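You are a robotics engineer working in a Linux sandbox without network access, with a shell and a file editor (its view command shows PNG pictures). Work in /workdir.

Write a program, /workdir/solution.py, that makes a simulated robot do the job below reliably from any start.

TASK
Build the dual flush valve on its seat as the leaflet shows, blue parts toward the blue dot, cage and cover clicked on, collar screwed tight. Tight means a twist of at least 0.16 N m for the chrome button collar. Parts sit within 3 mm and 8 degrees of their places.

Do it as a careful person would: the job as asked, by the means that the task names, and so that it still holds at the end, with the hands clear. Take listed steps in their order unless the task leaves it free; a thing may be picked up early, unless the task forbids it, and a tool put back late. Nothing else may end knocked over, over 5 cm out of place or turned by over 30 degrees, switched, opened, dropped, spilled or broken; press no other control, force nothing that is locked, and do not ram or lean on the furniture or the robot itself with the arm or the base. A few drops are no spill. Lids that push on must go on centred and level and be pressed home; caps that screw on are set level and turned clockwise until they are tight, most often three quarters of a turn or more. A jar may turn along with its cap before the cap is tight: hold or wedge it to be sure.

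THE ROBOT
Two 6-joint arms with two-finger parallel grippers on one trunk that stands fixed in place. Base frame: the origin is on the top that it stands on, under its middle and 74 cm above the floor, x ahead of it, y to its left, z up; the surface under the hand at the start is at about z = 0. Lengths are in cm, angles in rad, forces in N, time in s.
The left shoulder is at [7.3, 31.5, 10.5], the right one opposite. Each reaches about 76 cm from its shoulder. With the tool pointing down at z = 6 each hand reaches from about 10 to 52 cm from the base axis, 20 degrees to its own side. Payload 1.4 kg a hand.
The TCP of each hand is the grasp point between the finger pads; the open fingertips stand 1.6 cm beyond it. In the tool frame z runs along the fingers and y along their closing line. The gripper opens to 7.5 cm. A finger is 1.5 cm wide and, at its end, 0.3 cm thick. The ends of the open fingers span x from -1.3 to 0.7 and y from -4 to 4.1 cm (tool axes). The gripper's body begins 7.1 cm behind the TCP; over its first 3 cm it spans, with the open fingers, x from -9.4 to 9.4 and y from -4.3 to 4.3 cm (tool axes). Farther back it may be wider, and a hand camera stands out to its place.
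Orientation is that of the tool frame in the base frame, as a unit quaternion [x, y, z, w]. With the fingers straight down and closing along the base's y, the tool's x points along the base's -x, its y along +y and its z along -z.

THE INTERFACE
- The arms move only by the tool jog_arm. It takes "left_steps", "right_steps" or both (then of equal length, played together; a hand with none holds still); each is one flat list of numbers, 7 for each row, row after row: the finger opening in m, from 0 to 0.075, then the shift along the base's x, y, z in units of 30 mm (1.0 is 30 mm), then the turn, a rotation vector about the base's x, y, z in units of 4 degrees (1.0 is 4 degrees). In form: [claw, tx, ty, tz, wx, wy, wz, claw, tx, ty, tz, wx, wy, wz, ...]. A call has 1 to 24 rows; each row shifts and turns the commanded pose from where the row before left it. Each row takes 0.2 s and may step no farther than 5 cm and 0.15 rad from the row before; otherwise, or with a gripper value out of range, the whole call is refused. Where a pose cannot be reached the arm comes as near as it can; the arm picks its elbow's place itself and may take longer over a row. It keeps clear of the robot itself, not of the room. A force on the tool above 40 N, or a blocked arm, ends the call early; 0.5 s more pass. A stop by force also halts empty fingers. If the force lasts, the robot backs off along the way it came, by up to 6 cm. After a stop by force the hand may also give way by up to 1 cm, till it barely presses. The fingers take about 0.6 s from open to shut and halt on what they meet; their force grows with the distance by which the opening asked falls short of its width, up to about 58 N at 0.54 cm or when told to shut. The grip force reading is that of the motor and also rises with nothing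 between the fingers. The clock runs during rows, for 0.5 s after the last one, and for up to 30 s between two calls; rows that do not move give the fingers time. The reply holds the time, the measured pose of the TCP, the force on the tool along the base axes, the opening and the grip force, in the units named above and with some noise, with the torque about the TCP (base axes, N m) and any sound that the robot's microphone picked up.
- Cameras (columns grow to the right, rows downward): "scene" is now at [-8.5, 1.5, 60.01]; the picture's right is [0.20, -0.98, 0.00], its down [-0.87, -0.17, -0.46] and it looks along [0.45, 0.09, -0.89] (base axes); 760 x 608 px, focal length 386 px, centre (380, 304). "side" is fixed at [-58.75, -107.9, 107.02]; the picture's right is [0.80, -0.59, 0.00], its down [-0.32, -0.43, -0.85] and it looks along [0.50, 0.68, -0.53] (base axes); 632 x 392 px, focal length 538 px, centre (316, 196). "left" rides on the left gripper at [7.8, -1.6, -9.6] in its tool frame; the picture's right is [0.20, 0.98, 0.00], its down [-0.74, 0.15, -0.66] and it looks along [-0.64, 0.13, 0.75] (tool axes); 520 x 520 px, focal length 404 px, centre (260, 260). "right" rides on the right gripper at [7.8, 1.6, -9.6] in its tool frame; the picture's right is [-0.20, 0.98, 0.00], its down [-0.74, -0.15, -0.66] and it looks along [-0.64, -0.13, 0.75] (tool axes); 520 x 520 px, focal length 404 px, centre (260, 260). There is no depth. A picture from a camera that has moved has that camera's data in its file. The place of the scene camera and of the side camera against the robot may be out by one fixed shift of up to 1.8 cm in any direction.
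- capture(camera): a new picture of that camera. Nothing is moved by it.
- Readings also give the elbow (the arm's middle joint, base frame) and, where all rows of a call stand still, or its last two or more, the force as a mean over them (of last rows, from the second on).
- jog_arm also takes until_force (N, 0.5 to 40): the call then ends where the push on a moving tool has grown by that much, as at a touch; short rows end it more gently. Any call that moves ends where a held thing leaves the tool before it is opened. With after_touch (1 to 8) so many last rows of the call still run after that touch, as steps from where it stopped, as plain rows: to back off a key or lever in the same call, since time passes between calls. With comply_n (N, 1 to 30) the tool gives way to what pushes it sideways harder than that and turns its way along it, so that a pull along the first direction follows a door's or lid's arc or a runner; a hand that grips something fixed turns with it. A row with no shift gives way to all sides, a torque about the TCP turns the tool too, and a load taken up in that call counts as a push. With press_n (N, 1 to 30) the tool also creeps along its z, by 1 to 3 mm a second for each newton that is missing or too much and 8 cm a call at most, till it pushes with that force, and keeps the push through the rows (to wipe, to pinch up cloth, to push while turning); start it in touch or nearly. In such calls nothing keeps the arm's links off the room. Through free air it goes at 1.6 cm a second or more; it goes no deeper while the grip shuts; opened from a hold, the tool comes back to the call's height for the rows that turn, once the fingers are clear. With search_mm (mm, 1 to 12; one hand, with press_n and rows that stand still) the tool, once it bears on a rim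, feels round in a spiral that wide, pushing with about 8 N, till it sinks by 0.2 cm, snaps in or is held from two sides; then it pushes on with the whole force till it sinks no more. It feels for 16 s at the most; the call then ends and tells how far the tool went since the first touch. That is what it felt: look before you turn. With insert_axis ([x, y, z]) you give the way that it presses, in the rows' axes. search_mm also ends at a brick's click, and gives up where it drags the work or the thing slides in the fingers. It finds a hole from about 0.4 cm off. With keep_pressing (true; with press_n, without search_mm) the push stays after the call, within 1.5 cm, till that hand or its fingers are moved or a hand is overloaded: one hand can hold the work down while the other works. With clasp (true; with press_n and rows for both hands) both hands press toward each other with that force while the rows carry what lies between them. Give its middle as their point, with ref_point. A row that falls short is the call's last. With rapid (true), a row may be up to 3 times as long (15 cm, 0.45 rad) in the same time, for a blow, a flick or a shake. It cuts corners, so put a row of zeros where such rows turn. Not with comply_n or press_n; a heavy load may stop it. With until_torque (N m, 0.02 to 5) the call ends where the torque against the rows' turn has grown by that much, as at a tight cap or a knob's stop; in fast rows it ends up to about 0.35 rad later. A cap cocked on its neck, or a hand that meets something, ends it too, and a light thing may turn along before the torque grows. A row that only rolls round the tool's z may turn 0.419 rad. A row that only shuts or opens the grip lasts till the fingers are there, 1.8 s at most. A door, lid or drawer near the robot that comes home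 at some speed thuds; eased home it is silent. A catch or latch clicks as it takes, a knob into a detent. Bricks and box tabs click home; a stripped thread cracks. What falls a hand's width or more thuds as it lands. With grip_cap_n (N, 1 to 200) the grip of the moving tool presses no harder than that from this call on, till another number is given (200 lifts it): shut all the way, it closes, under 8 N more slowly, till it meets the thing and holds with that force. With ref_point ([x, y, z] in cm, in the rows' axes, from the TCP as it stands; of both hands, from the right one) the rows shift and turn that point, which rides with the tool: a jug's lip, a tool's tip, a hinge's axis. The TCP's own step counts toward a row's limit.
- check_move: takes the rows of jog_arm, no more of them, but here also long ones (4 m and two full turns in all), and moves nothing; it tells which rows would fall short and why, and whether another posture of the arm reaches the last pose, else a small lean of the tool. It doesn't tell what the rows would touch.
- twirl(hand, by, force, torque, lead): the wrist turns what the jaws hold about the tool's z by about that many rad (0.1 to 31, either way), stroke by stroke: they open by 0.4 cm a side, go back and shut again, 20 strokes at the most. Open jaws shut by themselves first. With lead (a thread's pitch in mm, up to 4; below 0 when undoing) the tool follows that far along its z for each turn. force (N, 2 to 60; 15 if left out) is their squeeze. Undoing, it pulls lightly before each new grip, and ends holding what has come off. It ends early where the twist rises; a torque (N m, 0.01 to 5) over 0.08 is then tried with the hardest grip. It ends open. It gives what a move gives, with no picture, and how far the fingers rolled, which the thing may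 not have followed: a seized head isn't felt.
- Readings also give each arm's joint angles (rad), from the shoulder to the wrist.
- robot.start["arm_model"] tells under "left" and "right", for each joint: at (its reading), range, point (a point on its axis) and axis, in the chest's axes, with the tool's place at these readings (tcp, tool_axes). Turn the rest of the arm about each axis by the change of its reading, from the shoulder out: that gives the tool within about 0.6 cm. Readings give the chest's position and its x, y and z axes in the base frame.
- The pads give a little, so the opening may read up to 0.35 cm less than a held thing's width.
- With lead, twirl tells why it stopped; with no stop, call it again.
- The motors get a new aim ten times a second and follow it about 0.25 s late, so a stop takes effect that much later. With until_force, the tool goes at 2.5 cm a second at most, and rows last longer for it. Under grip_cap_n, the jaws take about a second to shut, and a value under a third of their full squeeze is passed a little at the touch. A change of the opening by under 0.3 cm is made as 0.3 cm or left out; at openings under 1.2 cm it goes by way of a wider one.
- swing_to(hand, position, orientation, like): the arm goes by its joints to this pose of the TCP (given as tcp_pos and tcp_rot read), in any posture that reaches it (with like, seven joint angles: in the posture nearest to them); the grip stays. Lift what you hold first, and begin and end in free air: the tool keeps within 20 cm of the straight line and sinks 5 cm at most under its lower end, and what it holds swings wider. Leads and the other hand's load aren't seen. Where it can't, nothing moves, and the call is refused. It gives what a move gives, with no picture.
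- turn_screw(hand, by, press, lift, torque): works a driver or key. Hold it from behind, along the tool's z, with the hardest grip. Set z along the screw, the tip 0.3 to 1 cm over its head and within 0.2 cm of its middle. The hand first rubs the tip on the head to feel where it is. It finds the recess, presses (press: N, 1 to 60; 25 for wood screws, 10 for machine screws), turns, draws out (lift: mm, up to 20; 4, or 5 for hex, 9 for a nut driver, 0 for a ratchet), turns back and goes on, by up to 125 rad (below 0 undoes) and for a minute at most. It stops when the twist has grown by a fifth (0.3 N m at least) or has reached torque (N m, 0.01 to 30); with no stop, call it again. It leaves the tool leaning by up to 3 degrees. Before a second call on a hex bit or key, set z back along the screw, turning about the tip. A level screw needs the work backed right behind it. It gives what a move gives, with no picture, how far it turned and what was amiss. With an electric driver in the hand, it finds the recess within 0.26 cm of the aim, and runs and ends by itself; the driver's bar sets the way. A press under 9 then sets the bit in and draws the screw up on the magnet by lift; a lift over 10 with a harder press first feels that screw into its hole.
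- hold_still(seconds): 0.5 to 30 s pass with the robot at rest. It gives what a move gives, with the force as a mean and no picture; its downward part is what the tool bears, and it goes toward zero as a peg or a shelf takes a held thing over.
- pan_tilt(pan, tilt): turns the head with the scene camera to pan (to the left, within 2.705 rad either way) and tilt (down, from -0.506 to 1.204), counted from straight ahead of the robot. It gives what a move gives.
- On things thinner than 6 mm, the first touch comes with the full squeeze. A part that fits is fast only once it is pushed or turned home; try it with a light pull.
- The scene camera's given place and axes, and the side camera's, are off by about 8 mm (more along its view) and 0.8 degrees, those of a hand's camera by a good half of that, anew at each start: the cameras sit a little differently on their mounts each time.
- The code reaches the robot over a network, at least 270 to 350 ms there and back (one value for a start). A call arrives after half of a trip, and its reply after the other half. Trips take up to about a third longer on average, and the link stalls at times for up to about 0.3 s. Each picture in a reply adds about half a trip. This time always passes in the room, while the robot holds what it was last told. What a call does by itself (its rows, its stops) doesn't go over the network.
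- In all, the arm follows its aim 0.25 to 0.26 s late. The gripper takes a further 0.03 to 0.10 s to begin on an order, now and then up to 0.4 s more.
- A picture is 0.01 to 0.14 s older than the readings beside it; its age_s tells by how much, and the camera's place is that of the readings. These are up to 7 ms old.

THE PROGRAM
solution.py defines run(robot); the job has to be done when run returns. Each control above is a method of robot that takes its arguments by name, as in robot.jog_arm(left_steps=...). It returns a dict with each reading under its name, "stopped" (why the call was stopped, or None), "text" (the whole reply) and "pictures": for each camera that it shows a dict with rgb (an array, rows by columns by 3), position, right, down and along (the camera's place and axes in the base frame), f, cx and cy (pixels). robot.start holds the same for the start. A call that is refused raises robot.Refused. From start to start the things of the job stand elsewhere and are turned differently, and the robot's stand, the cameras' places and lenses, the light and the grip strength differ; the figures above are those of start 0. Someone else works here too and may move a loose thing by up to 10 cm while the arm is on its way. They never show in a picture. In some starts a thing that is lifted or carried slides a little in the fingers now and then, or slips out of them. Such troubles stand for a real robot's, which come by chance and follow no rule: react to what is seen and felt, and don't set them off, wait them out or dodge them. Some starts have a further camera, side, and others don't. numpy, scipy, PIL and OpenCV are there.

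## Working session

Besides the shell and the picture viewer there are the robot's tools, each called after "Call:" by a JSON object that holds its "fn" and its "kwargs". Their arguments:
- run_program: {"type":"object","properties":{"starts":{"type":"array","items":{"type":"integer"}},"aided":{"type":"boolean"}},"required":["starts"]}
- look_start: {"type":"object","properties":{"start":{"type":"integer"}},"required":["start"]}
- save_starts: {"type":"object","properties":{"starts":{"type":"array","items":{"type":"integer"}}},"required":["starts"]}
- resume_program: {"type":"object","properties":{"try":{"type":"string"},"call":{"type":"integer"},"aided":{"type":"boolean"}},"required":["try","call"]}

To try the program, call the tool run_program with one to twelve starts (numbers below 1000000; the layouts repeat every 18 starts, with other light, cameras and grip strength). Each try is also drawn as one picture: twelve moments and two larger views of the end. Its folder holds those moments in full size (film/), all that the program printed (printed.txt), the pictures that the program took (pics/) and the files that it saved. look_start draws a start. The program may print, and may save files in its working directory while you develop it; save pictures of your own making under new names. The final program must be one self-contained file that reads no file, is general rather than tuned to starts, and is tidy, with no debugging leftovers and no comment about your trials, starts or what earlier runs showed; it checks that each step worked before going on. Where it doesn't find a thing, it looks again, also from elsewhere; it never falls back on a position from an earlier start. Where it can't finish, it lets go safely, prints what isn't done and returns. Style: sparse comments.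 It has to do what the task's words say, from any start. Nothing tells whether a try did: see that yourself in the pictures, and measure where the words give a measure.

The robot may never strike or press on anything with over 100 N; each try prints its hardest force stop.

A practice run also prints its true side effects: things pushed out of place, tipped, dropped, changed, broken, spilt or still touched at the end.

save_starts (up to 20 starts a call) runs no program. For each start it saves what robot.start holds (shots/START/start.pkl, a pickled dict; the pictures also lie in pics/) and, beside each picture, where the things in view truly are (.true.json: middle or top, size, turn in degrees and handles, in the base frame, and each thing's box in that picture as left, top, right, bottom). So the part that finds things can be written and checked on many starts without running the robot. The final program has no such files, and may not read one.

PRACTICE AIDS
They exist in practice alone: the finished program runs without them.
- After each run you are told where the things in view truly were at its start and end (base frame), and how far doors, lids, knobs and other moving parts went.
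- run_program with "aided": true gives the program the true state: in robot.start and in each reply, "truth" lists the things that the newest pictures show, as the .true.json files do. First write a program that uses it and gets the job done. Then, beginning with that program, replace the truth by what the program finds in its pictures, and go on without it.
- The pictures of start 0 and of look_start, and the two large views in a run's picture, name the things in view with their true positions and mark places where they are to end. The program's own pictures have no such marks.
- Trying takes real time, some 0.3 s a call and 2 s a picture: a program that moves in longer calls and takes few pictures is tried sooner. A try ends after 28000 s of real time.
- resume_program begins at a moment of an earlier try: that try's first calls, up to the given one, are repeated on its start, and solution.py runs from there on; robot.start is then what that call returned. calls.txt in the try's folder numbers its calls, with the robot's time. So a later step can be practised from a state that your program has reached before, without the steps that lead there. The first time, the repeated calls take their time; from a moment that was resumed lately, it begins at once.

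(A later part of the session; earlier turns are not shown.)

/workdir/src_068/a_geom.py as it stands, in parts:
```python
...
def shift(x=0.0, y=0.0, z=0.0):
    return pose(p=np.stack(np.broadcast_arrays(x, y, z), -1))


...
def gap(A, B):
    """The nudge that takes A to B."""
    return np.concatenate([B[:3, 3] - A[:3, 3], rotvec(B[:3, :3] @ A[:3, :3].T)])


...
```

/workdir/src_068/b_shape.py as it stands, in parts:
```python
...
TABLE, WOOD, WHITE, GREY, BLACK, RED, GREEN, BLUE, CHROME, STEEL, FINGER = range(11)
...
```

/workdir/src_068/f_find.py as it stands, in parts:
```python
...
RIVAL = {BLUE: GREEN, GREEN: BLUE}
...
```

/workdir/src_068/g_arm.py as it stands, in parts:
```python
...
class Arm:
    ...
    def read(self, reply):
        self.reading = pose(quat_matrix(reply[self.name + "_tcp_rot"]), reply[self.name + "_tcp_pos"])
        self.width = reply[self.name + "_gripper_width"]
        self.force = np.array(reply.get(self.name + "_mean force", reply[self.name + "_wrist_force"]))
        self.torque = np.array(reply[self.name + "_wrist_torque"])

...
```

```bash
cd /workdir; cat src/k_job.py
```

```text
# ---------------------------------------------------------------- the job

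class Job(Planner):
    """upset: the valve needs a look after a mishap at it. threaded: the collar must not be lifted any more."""

    upset = threaded = False

    def pick(self, part):
        """Takes the part; gives the step that says how to go on."""
        middle = shift(*part.shape.middle)
        for attempt in range(4):
            step = self.plan(part) or self.make_room(part)
            arm, part.T = step.arm, step.T
            self.back_off(arm)
            arm.span, arm.opening = step.span, step.opening
            part.failed.append((arm, step.T @ step.G))
            self.go(arm, inverse(arm.side, step.T @ step.G @ shift(z=-LOOK)))
            self.inspect(self.hand_view(arm), part)
            moved = gap(step.T @ middle, part.T @ middle)
            if norm(moved[:3]) < 1.5 and norm(moved[3:]) < 10 * DEG:
                break
            if attempt and norm(moved[:3]) < 1 and abs(moved[5]) < 10 * DEG and norm(moved[3:]) < 25 * DEG:
                # It has only rolled, which the jaws need not follow.
                level = nudge(step.T @ middle, moved * [1, 1, 0.5, 0, 0, 1]) @ inv(middle)
                step = step._replace(G=inv(part.T) @ level @ step.G)
                break
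            part.failed.pop()
        else:
            raise Trouble(f"the {part.name} does not stay in one place")
        arm.reach(part.T @ step.G)
        if part in self.rods and abs(part.T[2, 2]) < 0.3:
            arm.sink(0.7, force=1.5)
        self.grasp(arm, part, step.G)
        self.lift(arm)
        return step

    def grasp(self, arm, part, G, slack=0.25):
        """Shuts the jaws on the part, and backs off if they close to the wrong width."""
        opening = arm.opening
        arm.jaws(0, part.squeeze)
        note("gripped", arm=arm)
        if not max(arm.span - (0.68 if part.name == "washer" else 0.45), 0.2) < arm.width < arm.span + slack:
            empty = arm.width < 0.2
            arm.jaws(opening)
            arm.slide(arm.aimed @ shift(z=-LOOK))
            if empty and not self.other(arm).held:
                part.miss()
            raise Trouble(f"the jaws did not close on the {part.name}")
        part.searches = 0
        arm.held, arm.grip, arm.match = part, inv(arm.T) @ part.T, 1.0
        arm.grip[1, 3] -= move(arm.grip, move(G, (0, 0, 1.0)))[1]

    def make_room(self, part):
        """For a part that no usual grasp will take: measures it and its neighbours from close by and plans again."""
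        view = self.close_view(part.middle())
        if view:
            self.inspect(view, part)
            for thing in self.standing(part, self.leaflet):
                if thing.doubt > 0.2 and norm(thing.middle() - part.middle()) < 14:
                    score, T = track([view], thing.shape, thing.T, self.standing(thing), ON_TABLE, 25)
                    if score > 0.4:
                        thing.T, thing.doubt = T, 0.1
        step = view and (self.plan(part) or self.rescue(part))
        if not step:
            part.miss()
            raise Trouble(f"no grasp brings the {part.name} to its place")
        return step

    def hand_over(self, giver, _=None):
        """Passes the held part to the other hand, which fits it; puts it down elsewhere if that cannot be done."""
        part, taker = giver.held, self.other(giver)
        with suppress(Trouble):
            self.fit_held(giver, [self.hand_view(giver)])
        meeting = self.meeting(giver, part, inv(giver.grip), giver.span)
        if meeting is None:
            return self.put_away(giver)
        giving, taking, T, goal = meeting
        giver.grip, G = inv(giving) @ T, inv(T) @ taking
        self.park(taker)
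        self.go(giver, inverse(giver.side, giving))
        taker.span = float(part.widths(G))
        taker.opening = opening_for(taker.span)
        self.go(taker, inverse(taker.side, taking @ shift(z=-LOOK)), meet=True)
        view = self.hand_view(taker)
        score, part.T = track([view], part.shape, giver.T @ giver.grip, self.standing(), spread(0.8, 5), 40)
        note("inspect", part=part, score=score, T=part.T, view=view, bodies=self.standing(), was=giver.T @ giver.grip)
        if score < 0.2:
            raise Trouble(f"the {part.name} is not to be seen in the other hand")
        taker.reach(part.T @ G)
        self.grasp(taker, part, G, slack=0.9)
        giver.held = None
        giver.jaws(giver.span + 1.0)
        giver.slide(giver.aimed @ shift(z=-LOOK))
        self.park(giver)
        self.fit_part(taker, goal)

    def lift(self, arm):
        """Raises the held part a little, and far enough to draw it off the valve."""
        part, T = arm.held, arm.T @ arm.grip
        arm.rise(max(part.home()[2, 3] + part.clear + HOVER - T[2, 3], 0.5) if part.over_home(T) else 3.0)

    def set_down(self, arm, T):
        part = arm.held
        self.go(arm, inverse(arm.side, shift(z=3) @ T @ inv(arm.grip)))
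        with suppress(Trouble):
            self.fit_held(arm, [self.hand_view(arm)])
        arm.slide(shift(z=2.8) @ T @ inv(arm.grip))
        arm.slide(shift(z=1.5) @ T @ inv(arm.grip), 0.5)
        arm.sink(2.6, force=2)
        part.failed = []
        note("set down", arm=arm, miss=gap(T, arm.T @ arm.grip))
        part.T, part.doubt = part.at_rest(arm.T @ arm.grip), 0.2
        arm.jaws(arm.span + 0.9)
        arm.held = None
        arm.slide(arm.aimed @ shift(z=-1))
        arm.opening = opening_for(arm.span)
        arm.slide(arm.aimed @ shift(z=1 - LOOK))

    def line_up(self, arm, watchers, home, height, within, approach=0.6 * UP):
        """Holds the part over its home at about this height; gives the true height and the way down."""
        part = arm.held
        for attempt in range(6):
            local = self.sight_held(arm, watchers)
            goal = (part.spun_like(home, part.T) if part.turns == 0 else home) @ shift(z=height)
            note("hover", part=part, off=gap(goal, part.T))
            near = abs(part.T[2, 3] - goal[2, 3]) < 0.5
            if attempt and near and part.misses_by(part.T, goal) < within * (1.2 + 0.15 * attempt + 2 * (attempt > 3)):
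                return move(inv(home), part.T[:3, 3])[2], -(local @ home)[:3, 2]
            if not arm.settle(local @ goal, within, approach):
                approach = approach + 0.45 * unit(approach * [1, 1, 0])
        raise Trouble(f"the {part.name} cannot be lined up")

    def screw(self, arm, down):
        """Turns the collar clockwise, stroke by stroke, in a grip that slips before the cage can be levered off."""
        part, first = arm.held, arm.T
        axis, wide = pose(turn_onto(UP, -down), (first @ arm.grip)[:3, 3]), arm.span + 1.4

        def joints(angle, turned):
            return inverse(arm.side, axis @ pose(rz(angle)) @ shift(z=-PITCH * turned / (2 * PI)) @ inv(axis) @ first)

        def swing_back(angle):
            arm.jaws(wide)
            arm.swing(list(joints(np.linspace(at, angle, 4)[1:], turned)))
            return angle

        arm.jaws(wide)
        arm.held, self.threaded = None, True
        self.park(self.other(arm))
        angles = np.arange(-90, 91, 3) * DEG
        q = joints(angles, 5 * PI)
        blocked = angles[(margin(q) < 0.08) | (self.room(arm, q, wide, [part], other=True) < 0.15)]
        low = blocked[blocked < 0].max(initial=-PI / 2) + 3 * DEG
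        high = blocked[blocked > 0].min(initial=PI / 2) - 3 * DEG
        at, turned, twists = 0.0, 0.0, []
        while len(twists) < 5:
            if turned > 10 * PI or high - low < 15 * DEG:
                raise Trouble("the collar does not turn tight")
            at = swing_back(high)
            arm.jaws(0, 10)
            while at > low + DEG and len(twists) < 5:
                arm.squeeze = 14 if twists else 10
                by = np.arange(1.5 * DEG, min(at - low + DEG, (7 if twists else 25) * DEG), 1.5 * DEG)
                arm.follow(joints(at - by, turned + by), force=3)
                at, turned = at - by[-1], turned + by[-1]
                twists = twists + [arm.torque[2]] if np.mean(twists[-2:] + [arm.torque[2]]) > 0.17 else []
                note("turn", arm=arm, turned=round(turned / DEG), miss=gap(arm.aimed, arm.T))
            arm.target = arm.q
            arm.press(0)
        swing_back(0.0)

    def click(self, arm, needed):
        """Presses ever harder till this many catches are shut."""
        for force in (8, 14, 20, 26, 32, 37, 42):
            if self.robot.clicks < needed and may_press(arm.side, arm.target, force):
                arm.press(force)
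                note("pressed", arm=arm, force=force, miss=gap(arm.aimed, arm.T))

    def insert(self, arm, goal, watchers):
        """Lowers the held part into its place till the fingers must let go; gives the height left and the way down."""
        part = arm.held
        home, hover, approach = part.base.T @ goal, part.entry + HOVER, 0.6 * UP
        if part.beside():
            # A lone button leans over its twin's place, so the twin comes in aslant and nudges it upright.
            hover, approach = part.entry + 0.35, home[:3, :3] @ (0.9, 0, 1.35)
            self.line_up(arm, watchers, pose(p=approach) @ home, hover, 0.2)
        elif part.clear > part.entry and not part.twin:
            height, down = self.line_up(arm, watchers, home, part.clear + HOVER, 0.15)
            arm.sink(height - hover - 0.4, down)
        for _ in range(3):
            height, down = self.line_up(arm, watchers, home, hover, 0.06, approach)
            release = self.release_height(arm, part.spun_like(home, part.T))
            seated = 0.75 if part.name == "collar" else 0.5
            enough = 1.1 if part.twin else max(release + 0.2, part.entry - GUIDED, seated)
            height -= arm.sink(height - release + 0.4 * (release == 0 or part.beside()), down)
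            askew = 0.0
            if height > enough:
                arm.sink(1.0, down, force=5, search_mm=3)
            if height > enough or part.beside():
                local = self.sight_held(arm, watchers, SLIPS[:1])
                height = max(move(inv(home), part.T[:3, 3])[2], 0)
                askew = part.misses_by(part.T, part.spun_like(home, part.T) @ shift(z=height))
            note("sunk", arm=arm, height=round(float(height), 2), release=float(release), askew=round(askew, 2))
            if height < enough and askew < 0.6:
                if part.beside():
                    # A finger now bears on the twin, and would twist it in opening.
                    arm.slide(local @ home @ shift(z=min(height + 0.1, 1.05)) @ inv(arm.grip), 0.1)
                    note("eased", arm=arm, miss=gap(arm.aimed, arm.T))
                return height, down
            arm.press(0)
            arm.rise(max(hover + approach[2] - height, 1.0))
        raise Trouble(f"the {part.name} does not go into its place")

    def fit_part(self, arm, goal):
        part = arm.held
        home = part.base.T @ goal
        heights = np.r_[part.clear + HOVER + np.array([1.5, 0.8, 0]), part.clear / 2, 0]
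        sweep = inverse(arm.side, home @ shift(z=heights) @ inv(arm.grip))
        sweep = sweep[(margin(sweep) > 0.08) | (np.arange(5) > 1)]
        self.upset = True
        self.go(arm, sweep[0])
        watchers = self.watch(arm, move(home, UP * (part.entry + part.clear) / 2.5), sweep)
        height, down = self.insert(arm, goal, watchers)
        part.T, part.doubt = home, 0.0
        if part.push:
            arm.held = None
            self.click(arm, self.catches() + 1)
        arm.press(0)
        if part.name == "collar":
            self.screw(arm, down)
            watchers = []
        self.let_go(arm)
        self.back_off(arm, max(part.entry + HOVER, 2.5) - height)
        self.verify([arm] + watchers, part)
        if part.beside():
            self.verify([arm] + watchers, part.twin)
        self.upset = False

    def let_go(self, arm):
        """Opens the jaws as wide as there is room for, so that they drag nothing along as they rise."""
        openings = np.minimum(arm.span + np.array([0.7, 1.1, 1.5, 2.0]), 7.5)
        rising = inverse(arm.side, shift(z=[0, 0.7, 1.5, 2.5]) @ arm.T)
        rooms = np.array([self.room(arm, rising, opening).min() for opening in openings])
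        arm.jaws(openings[np.minimum.accumulate(rooms) >= min(rooms[0] - 0.02, 0.25)].max())
        arm.held = None

    def catches(self):
        return sum(part.fitted and part.push > 0 for part in self.parts)

    def tap(self, arm, part, local):
        """Pushes the high side of a part that has stuck on its way down with the shut fingertips."""
        top = move(local @ part.T, part.shape.points[part.shape.points[:, 2] > part.shape.points[:, 2].max() - 0.02])
        high, lookout = top[top[:, 2].argmax()], arm.aimed
        spot = high + (top.mean(0) - high) * min(0.5 / norm(top.mean(0) - high), 1)
        tool = pose(lookout[:3, :3], spot) @ shift(-0.2, 0, -1.6)
        above = shift(z=max(lookout[2, 3] - tool[2, 3], 2.0)) @ tool
        if self.room(arm, inverse(arm.side, np.array([above, tool])), 0.0, [part], other=True).min() > -0.1:
            arm.slide(shift(z=above[2, 3] - lookout[2, 3]) @ lookout)
            arm.jaws(0, 20)
            arm.slide(above, 0.7, free=True)
            arm.run_in(shift(z=0.6) @ tool, 0.6 * UP)
            arm.sink(2.8, force=4)
            note("tapped", arm=arm, miss=gap(tool, arm.T))
            arm.press(0)
            arm.rise(above[2, 3] - arm.T[2, 3])
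            arm.jaws(opening_for(arm.span))
            arm.slide(lookout, free=True)

    def verify(self, arms, part):
        """Looks whether a part that was let go sits in its place, and taps it home if it has stuck."""
        part.fitted = False
        for attempt in range(3):
            seen, local = self.sight_placed(arms, part)
            if part.push and self.robot.clicks > self.catches() and (seen < 0.25 or part.off_home() > 1):
                part.T = part.spun_like(part.home(), part.T)
            elif seen < 0.25:
                part.lose(part.home()[:3, 3], fell=True)
                raise Trouble(f"the {part.name} is not on the valve")
            if part.off_home() < (0.45 if part.name == "washer" and attempt < 2 else 1):
                return part.accept()
            if attempt == 2 or part.firm:
                break
            self.tap(arms[0], part, local)
        raise Trouble(f"the {part.name} does not sit right")

    def review(self, part):
        """After a mishap at the valve: looks whether the part lies on it and the unfastened parts are in place."""
        arms = self.surround(move(self.seat.T, UP * max(0.6 * part.home()[2, 3], 3)))
        if part.T is None or part.over_home(part.T):
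            score, T = self.sight_stray(arms, part)
            if score > 0.36:
                part.T, part.doubt = part.spun_like(T, part.home()), 0.1
                if part.off_home() < 0.8 and part.name != "collar":
                    part.accept()
            elif part.T is not None:
                part.lose(part.middle(), fell=True)
        if part.T is not None and part.over_home(part.T) and part.firm:
            return
        for other in [p for p in self.parts if p.fitted and p is not part][::-1]:
            if other.firm:
                break
            if not any(p.fitted and p.base is other for p in self.parts):
                other.fitted = False
                if self.sight_placed(arms, other)[0] < 0.25:
                    other.lose(other.home()[:3, 3], fell=True)
                    return self.review(other)
                if other.off_home() < 1.3:
                    other.accept()

    def take_hold(self, part, push=0):
        """Shuts a hand on a part that is on the valve, fit to push it this hard; gives the arm."""
        G = grasps(part)[0]
        costs, spins = self.fit_costs(part, G, push)
        a, g = np.unravel_index(costs.argmin(), costs.shape)
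        arm, tool = self.arms[a], part.home() @ spins[a, g] @ G[g]
        self.back_off(arm)
        arm.span, arm.opening = part.across, part.across + 1.3
        self.go(arm, inverse(arm.side, shift(z=4) @ tool))
        view = self.valve_views([arm], part)[0][0]
        tool = arm.T @ arm.mount @ inv(view.T) @ tool
        arm.slide(tool, 0.5, free=True)
        arm.jaws(0, 10 + push)
        arm.target, arm.grip = arm.q, inv(G[g])
        return arm

    def click_again(self):
        """Takes the valve by its topmost firm part, stands it upright if it leans, and presses it down."""
        part = [p for p in self.parts if p.fitted and p.firm][-1]
        arm = self.take_hold(part, push=38)
        upright = part.spun_like(part.home(), arm.T @ arm.grip) @ inv(arm.grip)
        if norm(gap(arm.T, upright)[:2]) > 0.4:
            arm.slide(upright, 0.2)
        self.click(arm, self.catches())
        arm.press(0)
        self.let_go(arm)
        self.back_off(arm, 3)

    def tighten_again(self, collar):
        collar.T = collar.home()
        arm = self.take_hold(collar)
        arm.held = collar
        self.screw(arm, -UP)
        self.let_go(arm)
        self.back_off(arm, 2.5)
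        self.verify([arm], collar)

    def put_away(self, arm):
        """Sets the held part down on the table: at rest if the grip allows it, else as low as it will go."""
        part = arm.held
        poses = self.stops(part)[0]
        costs, _ = self.table_costs(arm, part, poses, inv(arm.grip)[None], False)
        for k in np.argsort(costs[:, 0])[:30]:
            cost, spin = self.table_costs(arm, part, poses[k:k + 1], inv(arm.grip)[None], True)
            if cost[0, 0] < np.inf:
                return self.set_down(arm, poses[k] @ spin[0, 0])
        heading, tilt = combinations(np.arange(0, 360, 20) * DEG, np.arange(-30, 46, 15) * DEG)
        tools = tool_pose(poses[::len(poses) // 14 + 1, None, :3, 3] * [1, 1, 0], heading, tilt).reshape(-1, 4, 4)
        tools[:, 2, 3] = np.maximum(-move(tools @ arm.grip, part.shape.points)[..., 2].min(1), 2.2)
        q = inverse(arm.side, np.array([tools, shift(z=3) @ tools, tools @ shift(z=-LOOK)]))
        costs = strain(q).max(0) + move(tools @ arm.grip, part.shape.middle)[:, 2]
        costs[self.room(arm, q[0], opening_for(arm.span)) < 0.2] = np.inf
        if costs.min() == np.inf:
            raise Trouble(f"no place to set the {part.name} down")
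        self.set_down(arm, tools[costs.argmin()] @ arm.grip)
        part.lose(part.middle(), fell=True)

    def free_hands(self):
        """Backs both hands away from whatever they touch and empties them."""
        for arm in self.arms:
            for _ in range(3):
                try:
                    if arm.held and arm.held.guided(arm.T @ arm.grip):
                        arm.held.T, arm.held = arm.T @ arm.grip, None
                    if arm.held:
                        self.lift(arm)
                        self.put_away(arm)
                    else:
                        arm.jaws(arm.opening or arm.width + 0.7)
                        self.back_off(arm)
                    break
                except MISHAPS as mishap:
                    print(f"While freeing the {arm.name} hand: {mishap}")
                    note("trouble", what=mishap)

    def persist(self, step, what, tries=8):
        """Repeats a step till it reports that it is done, starting afresh after each mishap."""
        for _ in range(4 * tries):
            try:
                if step():
                    return
            except MISHAPS as mishap:
                print(f"Trying again: {mishap}")
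                note("trouble", what=mishap)
                self.free_hands()
                tries -= 1
                if not tries:
                    break
        raise Trouble(f"gave up on {what}")

    def advance(self, last):
        """Takes the first unfitted part one step nearer to its place; tells whether all up to last are fitted."""
        due = self.parts[:self.parts.index(last) + 1]
        part = next((p for p in due if not p.fitted), last)
        if any(arm.held for arm in self.arms):
            raise Trouble("a hand is not free")
        if part.fitted:
            pass
        elif part.name == "collar" and self.threaded:
            self.tighten_again(part)
        elif self.upset:
            self.review(part)
            self.upset = False
        elif part.T is None:
            part.searches += 1
            near = self.seat.T[:3, 3] if part.last_seen is None else part.last_seen
            self.search([part], near, looks=6 if part.searches == 1 else 40, patience=6 * part.searches)
            if part.T is None:
                part.lose(part.last_seen, fell=True)
                self.upset = True
                raise Trouble(f"the {part.name} was not found")
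        else:
            step = self.pick(part)
            getattr(self, step.then)(step.arm, step.goal)
        for _ in range(2):
            if part.fitted and self.robot.clicks < self.catches():
                self.click_again()
        if part.fitted and part.push and self.robot.clicks < self.catches():
            raise Trouble(f"the {part.name} does not click on")
        return all(p.fitted for p in due)

    def withdraw(self):
        """Lowers and lets go of whatever is still held, and takes both hands away."""
        for arm in self.arms:
            if arm.held:
                arm.sink(30, force=2)
                arm.jaws(arm.span + 0.9)
                arm.held = None
                self.back_off(arm, 3)
        for arm in self.arms:
            self.park(arm)
        return True


def run(robot):
    job = Job(robot)
    try:
        job.persist(job.survey, "the survey of the table", 3)
        for part in job.parts:
            note("begin", job=job, part=part)
            job.persist(lambda: job.advance(part), f"the {part.name}")
        print("The valve is built" + (", but a catch may be open." if job.robot.clicks < job.catches() else "."))
    except Trouble as trouble:
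        print(f"Stopped: {trouble}. Not fitted: {', '.join(p.name for p in job.parts if not p.fitted) or 'nothing'}.")
    try:
        job.persist(job.withdraw, "parking the arms", 3)
    except Trouble as trouble:
        print(f"Stopped: {trouble}.")
```

```bash
cd /workdir; cat src/d_fit.py; cat src/f_find.py | sed -n 1,150p
```

```text
# ---------------------------------------------------------------- fitting models to pictures

def tint(rgb):
    x = np.log(np.maximum(rgb, 0) + 8.0)
    return np.stack([x[..., 0] - x[..., 1], x[..., 1] - x[..., 2], x.mean(-1)], -1)


class View:
    """A picture with its camera's pose T, which a fit may refine."""

    def __init__(self, picture, T=None, bias=None):
        self.rgb = np.ascontiguousarray(picture["rgb"])
        self.f, self.centre = picture["f"], np.array([picture["cx"], picture["cy"]]) - 0.5
        u, _, v = np.linalg.svd(np.array([picture["right"], picture["down"], picture["along"]], float).T)
        self.T = pose(u @ v, picture["position"]) if T is None else T
        self.size = np.array(self.rgb.shape[1::-1])
        self.smooth = cv2.GaussianBlur(self.rgb.astype(np.float32), (0, 0), 0.6)
        self.screens, self.balls, self.arm = [], np.zeros((0, 4)), None
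        self.bias = self.balance(bias)

    def balance(self, earlier):
        """How the picture's tints differ from TINT, judged by the table; earlier is that of an earlier picture."""
        px = grid(*(np.arange(0, n, 6) for n in self.size)).reshape(-1, 2)
        c, ground = tint(self.sample(px)) - TINT[TABLE], self.ground(px)[:, :2]
        if earlier is None:
            brown = (np.abs(ground - (25, -3)) < (25, 37)).all(1) & (np.abs(c[:, :2]) < 0.3).all(1)
            earlier = np.percentile(c[brown], 60, axis=0) if brown.any() else np.array([0, 0, 4.5])
        table = (np.abs(ground - (30, 0)) < (50, 110)).all(1) & (np.abs(c - earlier) < (0.12, 0.12, 0.9)).all(1)
        return np.median(c[table], 0) if table.sum() > 200 else earlier

    def project(self, P):
        c = (np.asarray(P, float) - self.T[:3, 3]) @ self.T[:3, :3]
        return self.centre + self.f * c[..., :2] / np.maximum(c[..., 2:], 0.5)

    def rays(self, px):
        d = (np.asarray(px, float) - self.centre) / self.f
        return unit(np.concatenate([d, np.ones(d.shape[:-1] + (1,))], -1)) @ self.T[:3, :3].T

    def ground(self, px, z=0.0):
        d = self.rays(px)
        return self.T[:3, 3] + d * ((z - self.T[2, 3]) / np.minimum(d[..., 2:], -1e-3))

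    def inside(self, px, border=2):
        return ((px > border) & (px < self.size - 1 - border)).all(-1)

    def sample(self, px):
        px = np.asarray(px, np.float32)
        flat = px.reshape(len(px), -1, 2)
        return cv2.remap(self.smooth, flat, None, cv2.INTER_LINEAR, borderMode=cv2.BORDER_REPLICATE).reshape(
            px.shape[:-1] + (3,))

    def hidden(self, P):
        """Which points lie behind the robot's links."""
        eye = self.T[:3, 3]
        rays, to = unit(P - eye), self.balls[:, :3] - eye
        ahead = rays @ to.T
        near = (to ** 2).sum(1) - ahead ** 2 < self.balls[:, 3] ** 2
        return (near & (ahead > 0) & (ahead < np.linalg.norm(P - eye, axis=1)[:, None])).any(1)

    def scenery(self, bodies):
        return list(bodies) + [Body(shape, self.T @ T) for shape, T in self.screens]


class Edges:
    """The visible edges of one body in one view, and the picture's edges that may match them."""

    def __init__(self, view, body, bodies):
        self.view, self.body = view, body
        eye = view.T[:3, 3]
        local, along = body.shape.edges(move(inv(body.T), eye))
        P = move(body.T, local)
        px = view.project(P)
        step = (view.project(P + 0.01 * along @ body.T[:3, :3].T) - px) * 100
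        length = np.linalg.norm(step, axis=1)
        k = np.flatnonzero(view.inside(px, 3) & (length > 0.25) & ((P - eye) @ view.T[:3, 2] > 2))
        k = k[~view.hidden(P[k])]
        scenery = view.scenery(bodies)
        depth = np.linalg.norm(P[k] - eye, axis=1)
        seen = cast(scenery, eye, unit(P[k] - eye))[0] > depth - 0.05
        k, depth = k[seen], depth[seen]
        across = unit(step[k])[:, ::-1] * [1, -1]
        reach = np.minimum(0.5, 0.03 * view.f / depth)[:, None]
        (da, ma, na, _), (db, mb, nb, _) = (cast(scenery, eye, view.rays(px[k] + s * reach * across)) for s in (-1, 1))
        apart = np.abs(da - db) > 0.5
        real = ((ma != mb) | apart | ((na * nb).sum(1) < 0.85)) & (np.minimum(da, db) > depth - 0.6)
        self.index, self.local, self.px, self.across = k[real], local[k[real]], px[k[real]], across[real]
        self.sides = np.c_[ma, mb][real]
        self.front = (db < da)[real].astype(int)
        self.apart = apart[real]
        self.rise = (nb[:, 2] - na[:, 2])[real]
        plain = (ma == mb)[real]
        self.weight = np.minimum(length[self.index] / 4, 1.5) * np.where(plain, 0.35, 1.0)

    def strength(self, colours, spread):
        """How well colour profiles across the edges (last but one axis) look like these edges at each step."""
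        d = np.diff(colours, axis=-2)
        light = d.mean(-1)
        size = np.sqrt(light ** 2 + ((d - light[..., None]) ** 2).sum(-1))
        c = tint(colours) - self.view.bias
        n = colours.shape[-2]
        at = np.arange(n - 1)
        a, b = c[:, np.maximum(at - spread + 1, 0)], c[:, np.minimum(at + spread, n - 1)]
        want_a, want_b = TINT[self.sides[:, 0]][:, None], TINT[self.sides[:, 1]][:, None]
        scale = np.array([1, 1, 0.3])
        want, got = (want_b - want_a) * scale, (b - a) * scale
        share = (want * got).sum(-1) / ((want ** 2).sum(-1) + 1e-6)
        plain = (self.sides[:, 0] == self.sides[:, 1])[:, None]
        shiny = (self.sides == CHROME).any(1)[:, None]
        shade = np.where((self.rise[:, None] * light < 0) & (np.abs(self.rise) > 0.45)[:, None], 0.35, 1.0)
        fit = np.where(shiny, 0.8, np.where(plain, shade, np.clip(share / 0.4, 0.06, 1)))
        off = [np.linalg.norm((x - w)[..., :2], axis=-1) / (0.22 + 0.5 * np.linalg.norm(w[..., :2], axis=-1))
               for x, w in ((a, want_a), (b, want_b))]
        own = np.where(plain, np.maximum(*off), np.where(self.front[:, None] == 0, *off))
        fit = fit * np.where(shiny, 1.0, 1 / (1 + own ** 4))
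        contrast = (np.abs(got[..., 2]) / 0.3 + np.linalg.norm(got[..., :2], axis=-1))
        contrast = np.minimum(contrast, size * 2 * spread / (colours[:, 1:].mean(-1) + 8) * 2)
        return size, fit * contrast ** 2 / (contrast ** 2 + 0.15 ** 2)

    def search(self, reach):
        """Keeps the best few edges within reach pixels across each model edge."""
        s = np.arange(-reach - 1.5, reach + 1.6, 0.5)
        line = self.px[:, None] + s[None, :, None] * self.across[:, None]
        side = self.across[:, None, ::-1] * [1, -1]
        colours = sum(self.view.sample(line + t * side) for t in (-1.2, 0, 1.2)) / 3
        size, score = self.strength(colours, 3)
        size = cv2.GaussianBlur(size, (3, 1), 0)
        low, mid, high = size[:, :-2], size[:, 1:-1], size[:, 2:]
        score = np.where((mid > low) & (mid >= high), score[:, 1:-1], 0)
        where = (s[1:-2] + 0.25) + 0.25 * (low - high) / np.minimum(low - 2 * mid + high, -1e-6)
        best = np.argsort(-score * np.exp(-(where / (2 * reach)) ** 2), 1)[:, :4]
        self.score = np.take_along_axis(score, best, 1)
        self.offset = np.where(self.score > 0, np.take_along_axis(where, best, 1), 99.0)

    def misses(self):
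        px = self.view.project(move(self.body.T, self.local))
        return self.offset - ((px - self.px) * self.across).sum(1)[:, None]

    def matched(self, blur):
        """Offset of each point to its likeliest edge, and the weight of that match."""
        miss = self.misses()
        w = self.score * np.exp(-0.5 * (miss / blur) ** 2)
        total = w.sum(1)
        return (w * miss).sum(1) / (total + 1e-9), self.weight * total / (total + 0.15)

    def slopes(self):
        """How the points move across their edges with a nudge of the body and of the camera."""
        view = self.view
        P = move(self.body.T, self.local)
        c = (P - view.T[:3, 3]) @ view.T[:3, :3]
        g = np.c_[self.across, -(self.across * c[:, :2]).sum(1) / c[:, 2]] * (view.f / c[:, 2:]) @ view.T[:3, :3].T
        return np.c_[g, np.cross(P - self.body.T[:3, 3], g)], -np.c_[g, np.cross(P - view.T[:3, 3], g)]

    def support(self, blur=1.0):
        """The share of the model's edges that the picture bears out, and how much edge there is."""
        if len(self.local) <= 3:
            return 0.0, 0.0
        best = (self.score * np.exp(-0.5 * (self.misses() / blur) ** 2)).max(1)
        return float(best @ self.weight / self.weight.sum()), float(self.weight.sum())

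    def best_shift(self, reach, step=1.0, most=160):
        """The shift of the whole outline in the picture, within reach pixels, that fits best."""
        k = np.argsort(-self.weight * (1 + 0.8 * np.sin(np.arange(len(self.weight)) * 2.4)))[:most]
        few = object.__new__(Edges)
        few.view = self.view
        for name in ("px", "across", "sides", "front", "rise", "weight"):
            setattr(few, name, getattr(self, name)[k])
        g = np.arange(-reach, reach + 0.1, step)
        shifts = grid(g, g).reshape(-1, 2)
        shifts = shifts[np.linalg.norm(shifts, axis=1) <= reach]
        side = few.across[:, ::-1] * [1, -1]
        lanes = np.arange(-reach, reach + 2.9, 3.0)
        s = np.arange(-reach - 3, reach + 3.1, 1.0)
        maps = []
        for lane in lanes:
            line = (few.px + lane * side)[:, None] + s[None, :, None] * few.across[:, None]
            maps.append(few.strength(self.view.sample(line), 2)[1])
        maps = np.stack(maps, 1).astype(np.float32)
        maps = cv2.GaussianBlur(maps.reshape(-1, len(s) - 1), (0, 0), sigmaX=max(1.0, reach / 14), sigmaY=0.01)
        maps = maps.reshape(len(k), len(lanes), -1)
        i = np.rint((side @ shifts.T + reach) / 3).astype(int)
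        j = np.rint(few.across @ shifts.T + reach + 2.5).astype(int)
        total = few.weight @ maps[np.arange(len(k))[:, None], i, j] / few.weight.sum()
        best = np.argmax(total * (1 - 0.15 * (shifts ** 2).sum(1) / reach ** 2))
        return shifts[best], float(total[best])


class Tie:
    """A belief that thing.T @ handle lies at expected in the frame of base (or the base frame), within spread."""

    def __init__(self, thing, spread, base=None, handle=None, expected=None):
        self.thing, self.base, self.spread = thing, base, np.asarray(spread, float)
        self.handle = np.eye(4) if handle is None else handle
        self.expected = self.now() if expected is None else expected

    def now(self):
        T = self.thing.T @ self.handle
        return T if self.base is None else inv(self.base.T) @ T

    def linear(self):
        """The scaled error along the expected frame's axes, and its slopes for both ends."""
        want = self.expected if self.base is None else self.base.T @ self.expected
        got = self.thing.T @ self.handle
        axes = np.kron(np.eye(2), want[:3, :3].T) / self.spread[:, None]
        slopes = {}
        for end, sign in ((self.thing, 1), (self.base, -1)):
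            if end is not None:
                J = np.eye(6)
                J[:3, 3:] = np.cross(np.eye(3), got[:3, 3] - end.T[:3, 3]).T
                slopes[id(end)] = sign * axes @ J
        return axes @ gap(want, got), slopes


def spread(length, angle):
    return np.r_[np.broadcast_to(length, 3), np.broadcast_to(angle, 3) * DEG]


def fit(pairs, bodies, free, ties, reaches=(8, 4, 2.5), noise=1.0):
    """Moves the free views and bodies till the edges of each (view, body) pair match the pictures."""
    slot = {id(thing): slice(6 * i, 6 * i + 6) for i, thing in enumerate(free)}
    for reach in reaches:
        found = [Edges(view, body, bodies) for view, body in pairs]
        used = [e for e in found if len(e.local) > 3]
        for e in used:
            e.search(reach)
        for blur in np.maximum(reach * np.array([0.6, 0.45, 0.33, 0.25, 0.25]), 0.7):
            H, g = np.eye(6 * len(free)) * 1e-4, np.zeros(6 * len(free))
            terms = []
            for e in used:
                miss, w = e.matched(blur)
                w = np.sqrt(w) / (noise * max(1.0, blur))
                terms.append((-miss * w, {id(end): J * w[:, None] for end, J in zip((e.body, e.view), e.slopes())}))
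            for error, slopes in terms + [tie.linear() for tie in ties]:
                ends = [(slot[key], J) for key, J in slopes.items() if key in slot]
                for a, Ja in ends:
                    g[a] += Ja.T @ error
                    for b, Jb in ends:
                        H[a, b] += Ja.T @ Jb
            step = -np.linalg.solve(H, g)
            for thing in free:
                thing.T = nudge(thing.T, step[slot[id(thing)]])
    return found


# ---------------------------------------------------------------- finding things

RIVAL = {BLUE: GREEN, GREEN: BLUE}


def likeness(c, material, level=0.0):
    """How well tints c go with a face of this material; level runs from -1 (upright) to 1 (facing up)."""
    want = TINT[material]
    d = np.linalg.norm(c[..., :2] - want[:2], axis=-1) / (0.07 + 0.36 * norm(want[:2]))
    light = c[..., 2] - want[2] - 0.28 * level
    if material == TABLE:
        light = np.maximum(light, 0) * 1.1
    elif material == WOOD:
        d, light = d * 1.6, light * 1.3
    elif material == CHROME:
        d, light = (d * 0.7, np.minimum(light, 0) * 1.5) if level > 0 else (d * 0.5, np.maximum(light + 0.1, 0) * 1.2)
    return 1 / (1 + (d * d + (light / 0.42) ** 2) ** 2)


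def best_likeness(c, material):
    """The same for a face in any light."""
    return np.max([likeness(c, material, level) for level in (-2, -1, 0, 1)], 0)


def table_mask(view, bodies):
    """The pixels that show the table and neither the robot nor one of the bodies."""
    c = tint(cv2.resize(view.smooth, None, fx=0.25, fy=0.25, interpolation=cv2.INTER_AREA)) - view.bias
    px = grid(np.arange(c.shape[1]), np.arange(c.shape[0])) * 4 + 1.5
    ground = view.ground(px)
    near = (np.abs(ground[..., :2] - (30, 0)) < (50, 110)).all(-1)
    brown = cv2.erode(((likeness(c, TABLE) > 0.8) & near).astype(np.uint8), np.ones((3, 3)))
    _, labels, stats, _ = cv2.connectedComponentsWithStats(brown)
    large = np.isin(labels, 1 + np.flatnonzero(stats[1:, 4] > 150))
    mask = np.zeros(c.shape[:2], np.uint8) if view.arm is None else near.astype(np.uint8)
    if large.any():
        cv2.fillConvexPoly(mask, cv2.convexHull(np.argwhere(large)[:, ::-1].astype(np.int32)), 1)
    taken = cast(view.scenery(bodies), view.T[:3, 3], view.rays(px.reshape(-1, 2)))[3] >= 0
    taken = (taken | view.hidden(ground.reshape(-1, 3))).reshape(mask.shape) | (px[..., 1] > view.size[1])
    mask[cv2.dilate(taken.astype(np.uint8), cv2.getStructuringElement(cv2.MORPH_CROSS, (3, 3))) > 0] = 0
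    return cv2.resize(mask, view.rgb.shape[1::-1], interpolation=cv2.INTER_NEAREST) > 0


def blobs(view, mask, thing):
    """Middles and sizes (in pixels) of patches in the thing's colour that are large enough to be it."""
    c = tint(view.smooth) - view.bias
    colour = WHITE if thing.colour == CHROME else thing.colour
    like = np.maximum(likeness(c, colour, 1), likeness(c, colour, -0.5))
    patch = like > (np.maximum(0.6, likeness(c, TABLE) + 0.2) if colour == WOOD else 0.5)
    _, _, stats, middles = cv2.connectedComponentsWithStats(
        cv2.morphologyEx((patch & mask).astype(np.uint8), cv2.MORPH_CLOSE, np.ones((3, 3))))
    found = []
    for (x, y, w, h, area), middle in zip(stats[1:], middles[1:]):
        scale = view.f / norm(view.ground(middle, 1.0) - view.T[:3, 3])
        least = 0.012 if thing.colour == CHROME else 0.06
        if area > max(5, least * (thing.shape.radius * scale) ** 2) and max(w, h) < 24 * scale:
            found.append((area / scale ** 2, np.array([x + w / 2, y + h / 2]), max(w, h) / 2))
    return [b[1:] for b in sorted(found, key=lambda b: -b[0])[:14]]


def colour_matches(view, mask, thing, rest, middle, size):
    """Poses of the thing, resting near a patch, with how well the picture's colours bear each out."""
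    height = move(rest, thing.shape.middle)[2]
    spot = view.ground(middle, height)
    scale = view.f / ((spot - view.T[:3, 3]) @ view.T[:3, 2])
    radius = thing.shape.radius * scale
    step = max(1.0, radius / 18)
    n = int(1.2 * radius / step) + 4
    m = n + int((abs(size - 0.8 * radius) + 0.3 * radius) / step) + 2
    small, wide = (middle + step * grid(g, g) for g in (np.arange(-n, n + 1), np.arange(-m, m + 1)))
    c = tint(view.sample(wide)) - view.bias
    clear = cv2.remap(mask.astype(np.uint8), wide.astype(np.float32), None, cv2.INTER_NEAREST) > 0
    maps, found = {}, []

    def mean_likeness(where, material, level):
        if (material, level) not in maps:
            maps[material, level] = np.where(clear, likeness(c, material, level), 0.4).astype(np.float32)
        return cv2.matchTemplate(maps[material, level], where.astype(np.float32), cv2.TM_CCORR) / where.sum()

    upright = abs(rest[2, 2]) > 0.99
    count = (1 if thing.turns == 0 else 24 // thing.turns) if upright else 24
    rays = view.rays(small.reshape(-1, 2))
    for yaw in np.arange(count) * 15 * DEG:
        T = pose(rz(yaw), spot * [1, 1, 0]) @ rest
        hits = cast([Body(thing.shape, T)], view.T[:3, 3], rays)
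        _, material, normal, owner = (a.reshape(small.shape[:2] + a.shape[1:]) for a in hits)
        inside = (owner >= 0).astype(np.uint8)
        around = cv2.dilate(inside, np.ones((7, 7))) > cv2.dilate(inside, np.ones((3, 3)))
        faces = [(around, TABLE, 0)]
        faces += [((inside > 0) & (material == k) & ((normal[..., 2] > 0.45) == (level > 0)), k, level)
                  for k in np.unique(material[inside > 0]) for level in (-1, 1)]
        faces = [(np.sqrt(face[0].sum()) * (2.5 if face[1] in (BLUE, GREEN) else 1), mean_likeness(*face))
                 for face in faces if face[0].sum() > 3]
        score = np.exp(sum(w * np.log(0.1 + 0.9 * np.maximum(s, 0)) for w, s in faces) / sum(w for w, _ in faces))
        row, column = np.unravel_index(score.argmax(), score.shape)
        place = view.ground(wide[row + n, column + n], height) * [1, 1, 0]
        found.append((score[row, column], pose(rz(yaw), place) @ rest))
    return found


def on_table(thing, rest, view):
    """The belief that the thing rests on the table, which a hand's camera may see a little too high or aslant."""
    give = 0.01 if view.arm is None else 0.4
    roll = 8 if abs(rest[1, 2]) > 0.9 else 2 * give
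    handle = inv(rest) @ shift(*move(rest, thing.shape.middle))
    return Tie(thing, spread((2, 2, give), (2 * give, roll, 15)), handle=handle)


def find(view, thing, bodies, near=None):
    """Poses on the table where the picture may show the thing, each after its score, the best first."""
    mask = table_mask(view, bodies)
    matches, found = [], []
    for middle, size in blobs(view, mask, thing):
        if near is None or norm((view.ground(middle, 1.0) - near)[:2]) < 16:
            for rest, odds in zip(thing.rests, thing.odds):
                best = sorted(colour_matches(view, mask, thing, rest, middle, size), key=lambda m: -m[0])[:2]
                matches += [(score * odds, T, rest, odds) for score, T in best]
    for reach in (0, 2.2) if view.arm else (0,):
        for score, T, rest, odds in sorted(matches, key=lambda m: -m[0])[:7]:
            body = Body(thing.shape, T)
            tie, scale = on_table(body, rest, view), view.f / norm(body.middle() - view.T[:3, 3])
            if reach:
                shift_body(view, body, bodies + [body], float(np.clip(reach * scale, 5, 45)))
            px = max(3.0, 0.45 * scale)
            edges = fit([(view, body)], bodies + [body], [body], [tie], (px, px / 2 + 1.5, 2))
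            colour, in_sight = colour_support(view, body, bodies)
            score = max(score, np.sqrt(score * 0.9 * odds * colour))
            found.append((score * np.sqrt(edges[0].support()[0] * min(in_sight / 0.6, 1)), body.T))
        if any(score > 0.4 for score, _ in found):
            break
    return sorted(found, key=lambda m: -m[0])


def colour_support(view, body, bodies):
    """How well the picture's colours go with the body (0 if blue and green are swapped), and its share in sight."""
    corners = view.project(move(body.T, body.shape.points))
    px = grid(*np.linspace(corners.min(0), corners.max(0), 36).T).reshape(-1, 2)
    eye, rays = view.T[:3, 3], view.rays(px)
    dist, material, _, owner = cast([body], eye, rays)
    seen = (owner == 0) & view.inside(px) & ~view.hidden(eye + rays * dist[:, None])
    seen &= cast(view.scenery([b for b in bodies if b is not body]), eye, rays)[0] > dist - 0.05
    if seen.sum() < 5:
        return 0.0, 0.0
    c = tint(view.sample(px)) - view.bias
    scores, weights = [], []
    for k in np.unique(material[seen]):
        face = c[seen & (material == k)]
        own, swapped = (best_likeness(face, m).mean() for m in (k, RIVAL.get(k, k)))
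        if len(face) > 8 and swapped > own + 0.4:
            return 0.0, 0.0
        scores.append(own)
```

```bash
cd /workdir; sed -n 150,215p src/f_find.py; cat /tmp/l0 | tail -3; cat /tmp/l1 | tail -3; ls -la /tmp/slipdata*; ps aux | grep t66 | head
```

```text
        scores.append(own)
        weights.append(np.sqrt(len(face)) * (2.5 if k in (BLUE, GREEN) else 1))
    score = np.exp(np.average(np.log(0.1 + 0.9 * np.array(scores)), weights=weights))
    return float(score), seen.sum() / (owner == 0).sum()


def track(views, shape, T, bodies, give, reach, handle=None):
    """The pose near T, within about give, that fits the pictures best, after its score."""
    body = Body(shape, T)
    bodies = bodies + [body]
    tie = Tie(body, give, handle=handle)
    shift_body(views[0], body, bodies, reach)
    edges = fit([(view, body) for view in views], bodies, [body], [tie], (min(reach, 9), 5, 2.5))
    return score_of(edges, bodies), body.T


def support_of(edges):
    shares, amounts = np.array([e.support() for e in edges]).T
    return float(shares @ amounts / (amounts.sum() + 1e-6))


def score_of(edges, bodies):
    """How well the pictures' edges and colours bear out a fitted body."""
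    shares, amounts = np.array([e.support() for e in edges]).T
    colours = np.array([colour_support(e.view, e.body, bodies)[0] for e in edges])
    return float(0.9 * (colours * np.sqrt(shares)) @ amounts / (amounts.sum() + 1e-6))


def tilts(step):
    """Turns that point the z axis in all directions, about step apart."""
    leans = np.linspace(0, PI, int(PI / step) + 1)
    return np.array([rz(heading) @ ry(lean) @ rz(-heading) for lean in leans
                     for heading in np.linspace(0, 2 * PI, int(2 * PI * np.sin(lean) / step) + 1, endpoint=False)])


@lru_cache(maxsize=None)
def skin(shape):
    """Points spread over the outside of a shape, from its middle, with their normals and materials."""
    random, found = np.random.default_rng(0), []
    for eye in 40 * tilts(40 * DEG)[:, :, 2]:
        rays = unit(random.uniform(-shape.radius, shape.radius, (400, 3)) - eye)
        dist, material, normal, owner = cast([Body(shape, shift(*-shape.middle))], eye, rays)
        found.append(np.c_[eye + rays * dist[:, None], normal, material][owner == 0])
    found = random.permutation(np.vstack(found))[:240]
    return found[:, :3], found[:, 3:6], found[:, 6].astype(int)


class Oddness:
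    """For each material, how much better it would explain the colours of a picture than the known bodies do."""

    def __init__(self, view, bodies):
        px = grid(*(np.arange(1, n, 2) for n in view.size))
        eye, rays = view.T[:3, 3], view.rays(px.reshape(-1, 2))
        dist, material, _, _ = cast(view.scenery(bodies), eye, rays)
        dist[view.hidden(eye + rays * np.minimum(dist, 45)[:, None])] = 0
        c, material = tint(view.sample(px)) - view.bias, material.reshape(px.shape[:2])
        like = np.log(0.15 + np.array([best_likeness(c, m) for m in range(len(TINT))]))
        known = np.max([like[m] - 9 + 9 * cv2.dilate(np.uint8(material == m), np.ones((3, 3)))
                        for m in np.unique(material)], 0)
        self.view, self.gains, self.depth = view, like - known, dist.reshape(material.shape)

    def at(self, P, materials):
        px = self.view.project(P)
        column, row = np.moveaxis(np.clip(px // 2, 0, np.array(self.depth.shape[::-1]) - 1).astype(int), -1, 0)
        shown = self.view.inside(px) & (np.linalg.norm(P - self.view.T[:3, 3], axis=-1) < self.depth[row, column] + 0.4)
        return self.gains[materials, row, column] * shown
067_start103 92
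067_start101 98
060_start5094 107
060_start5087 100
060_start5082 107
060_start5065 114
-rw-r--r-- 1 agent agent 76179913 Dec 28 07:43 /tmp/slipdata0.pkl
-rw-r--r-- 1 agent agent 81110535 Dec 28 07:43 /tmp/slipdata1.pkl
agent    18520  0.0  0.0   4320  2688 ?        S    07:44   0:00 grep t66
```

```bash
cd /workdir; cp /tmp/slipdata0.pkl /tmp/sd0.pkl; cp /tmp/slipdata1.pkl /tmp/sd1.pkl; cat dev/replay.py | head -40; cat > dev/t67.py <<'E'
exec(open('/workdir/dev/replay.py').read())
D=pickle.load(open('/tmp/sd0.pkl','rb'))+pickle.load(open('/tmp/sd1.pkl','rb'))
def colour(c,material,like):
    if len(c)<5: return 0.0
    c=c.astype(np.float32)
    scores,weights=[],[]
    for k in np.unique(material):
        face=c[material==k]
        own,swapped=(like(face,m).mean() for m in (k,RIVAL.get(k,k)))
        if len(face)>8 and swapped>own+0.4: return 0.0
        scores.append(own); weights.append(np.sqrt(len(face))*(2.5 if k in (BLUE,GREEN) else 1))
    return float(np.exp(np.average(np.log(0.1+0.9*np.array(scores)),weights=weights)))
out=[]
for d in D:
    middle=shift(*d['middle'])
    e=dict(run=d['run'],call=d['call'],name=d['name'],k=d['k'])
    truth=d['a'][0]['grip']
    for key,prior in (('a',d['prior']),('b',d['slipped'])):
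        if d[key] is None: e[key]=None; continue
        rows=[]
        for h in d[key]:
            sh,am=np.array(h['sup']).T
            col=np.array([colour(c,m,best_likeness) for c,m in h['faces']])
            rows.append(dict(sh=sh,am=am,col=col,slid=gap(prior@middle,h['grip']@middle),err=gap(truth@middle,h['grip']@middle),grip=h['grip']))
        e[key]=rows
    out.append(e)
pickle.dump(out,open('/tmp/sdsmall.pkl','wb')); print(len(out))
from collections import Counter
print(Counter(e['name'] for e in out))
E
python3 dev/t67.py
```

```text
"""Offline: restore a job state and serve stored pictures."""
exec(open('/workdir/dev/lib.py').read())
from PIL import Image
def load_pic(path):
    d=json.load(open(path[:-4]+'.json')); d['rgb']=np.array(Image.open(path).convert('RGB')); return d
class Fake:
    class Refused(Exception): pass
    def __init__(s,run): s.run=run; s.start=pickle.load(open(f'/workdir/runs/{run}/start.pkl','rb')); s.queue=[]
    def capture(s,camera):
        f=s.queue.pop(0); assert camera in f,(f,camera); return {'pictures':{camera:load_pic(f)},'text':''}
def restored(run,call=None):
    st=pickle.load(open(f'/workdir/runs/{run}/states.pkl','rb')); s=pickle.loads(st[call or max(st)])
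    r=Fake(run); job=Job(r); names={t.name:t for t in job.things}
    for t in job.things: vars(t).update(s['things'][t.name])
    for a,d in zip(job.arms,s['arms']): vars(a).update(d); a.held=names.get(d['held'])
    job.head_error=s['head_error']; return job,r
def pic_of(run,call):
    caps=[int(l.split()[0]) for l in open(f'/workdir/runs/{run}/calls.txt') if 'capture' in l]
    fs=sorted((f for f in glob.glob(f'/workdir/runs/{run}/pics/*.png') if not os.path.basename(f).startswith('000_')),key=lambda f:int(os.path.basename(f).split('_')[0]))
    return fs[len(fs)-len(caps)+caps.index(call)]
def looks_of(run,kind=None):
    L=pickle.load(open(f'/workdir/runs/{run}/looks.pkl','rb')); return [(c,k) for c,k in sorted(L) if kind is None or k in kind],L
_jobs={}
def at_look(run,key,L):
    s,args=pickle.loads(L[key])
    if run not in _jobs: r=Fake(run); _jobs[run]=Job(r),r
    job,r=_jobs[run]; names={t.name:t for t in job.things}|{a.name:a for a in job.arms}
    for t in job.things: vars(t).update(s['things'][t.name])
    for a,d in zip(job.arms,s['arms']):
        vars(a).update(d); a.held=names.get(d['held'])
        if d.get('bias') is not None: a.biases=[d['bias']]
    job.head_error=s['head_error']
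    args=[[names.get(y) for y in x] if isinstance(x,list) else names.get(x,x) if isinstance(x,str) else x for x in args]
    r.queue=[]
    for c in (key[0]+1,key[0]+2):
        try: r.queue.append(pic_of(run,c))
        except ValueError: break
    return job,args
def views_at(run,job,calls):
    """Views of these capture calls, with the arms where the jogs left them."""
229
Counter({'blue button': 58, 'green button': 56, 'cover': 16, 'blue float': 15, 'collar': 14, 'cage': 14, 'blue push rod': 13, 'green float': 12, 'washer': 11, 'lift tube': 11, 'green push rod': 9})
```

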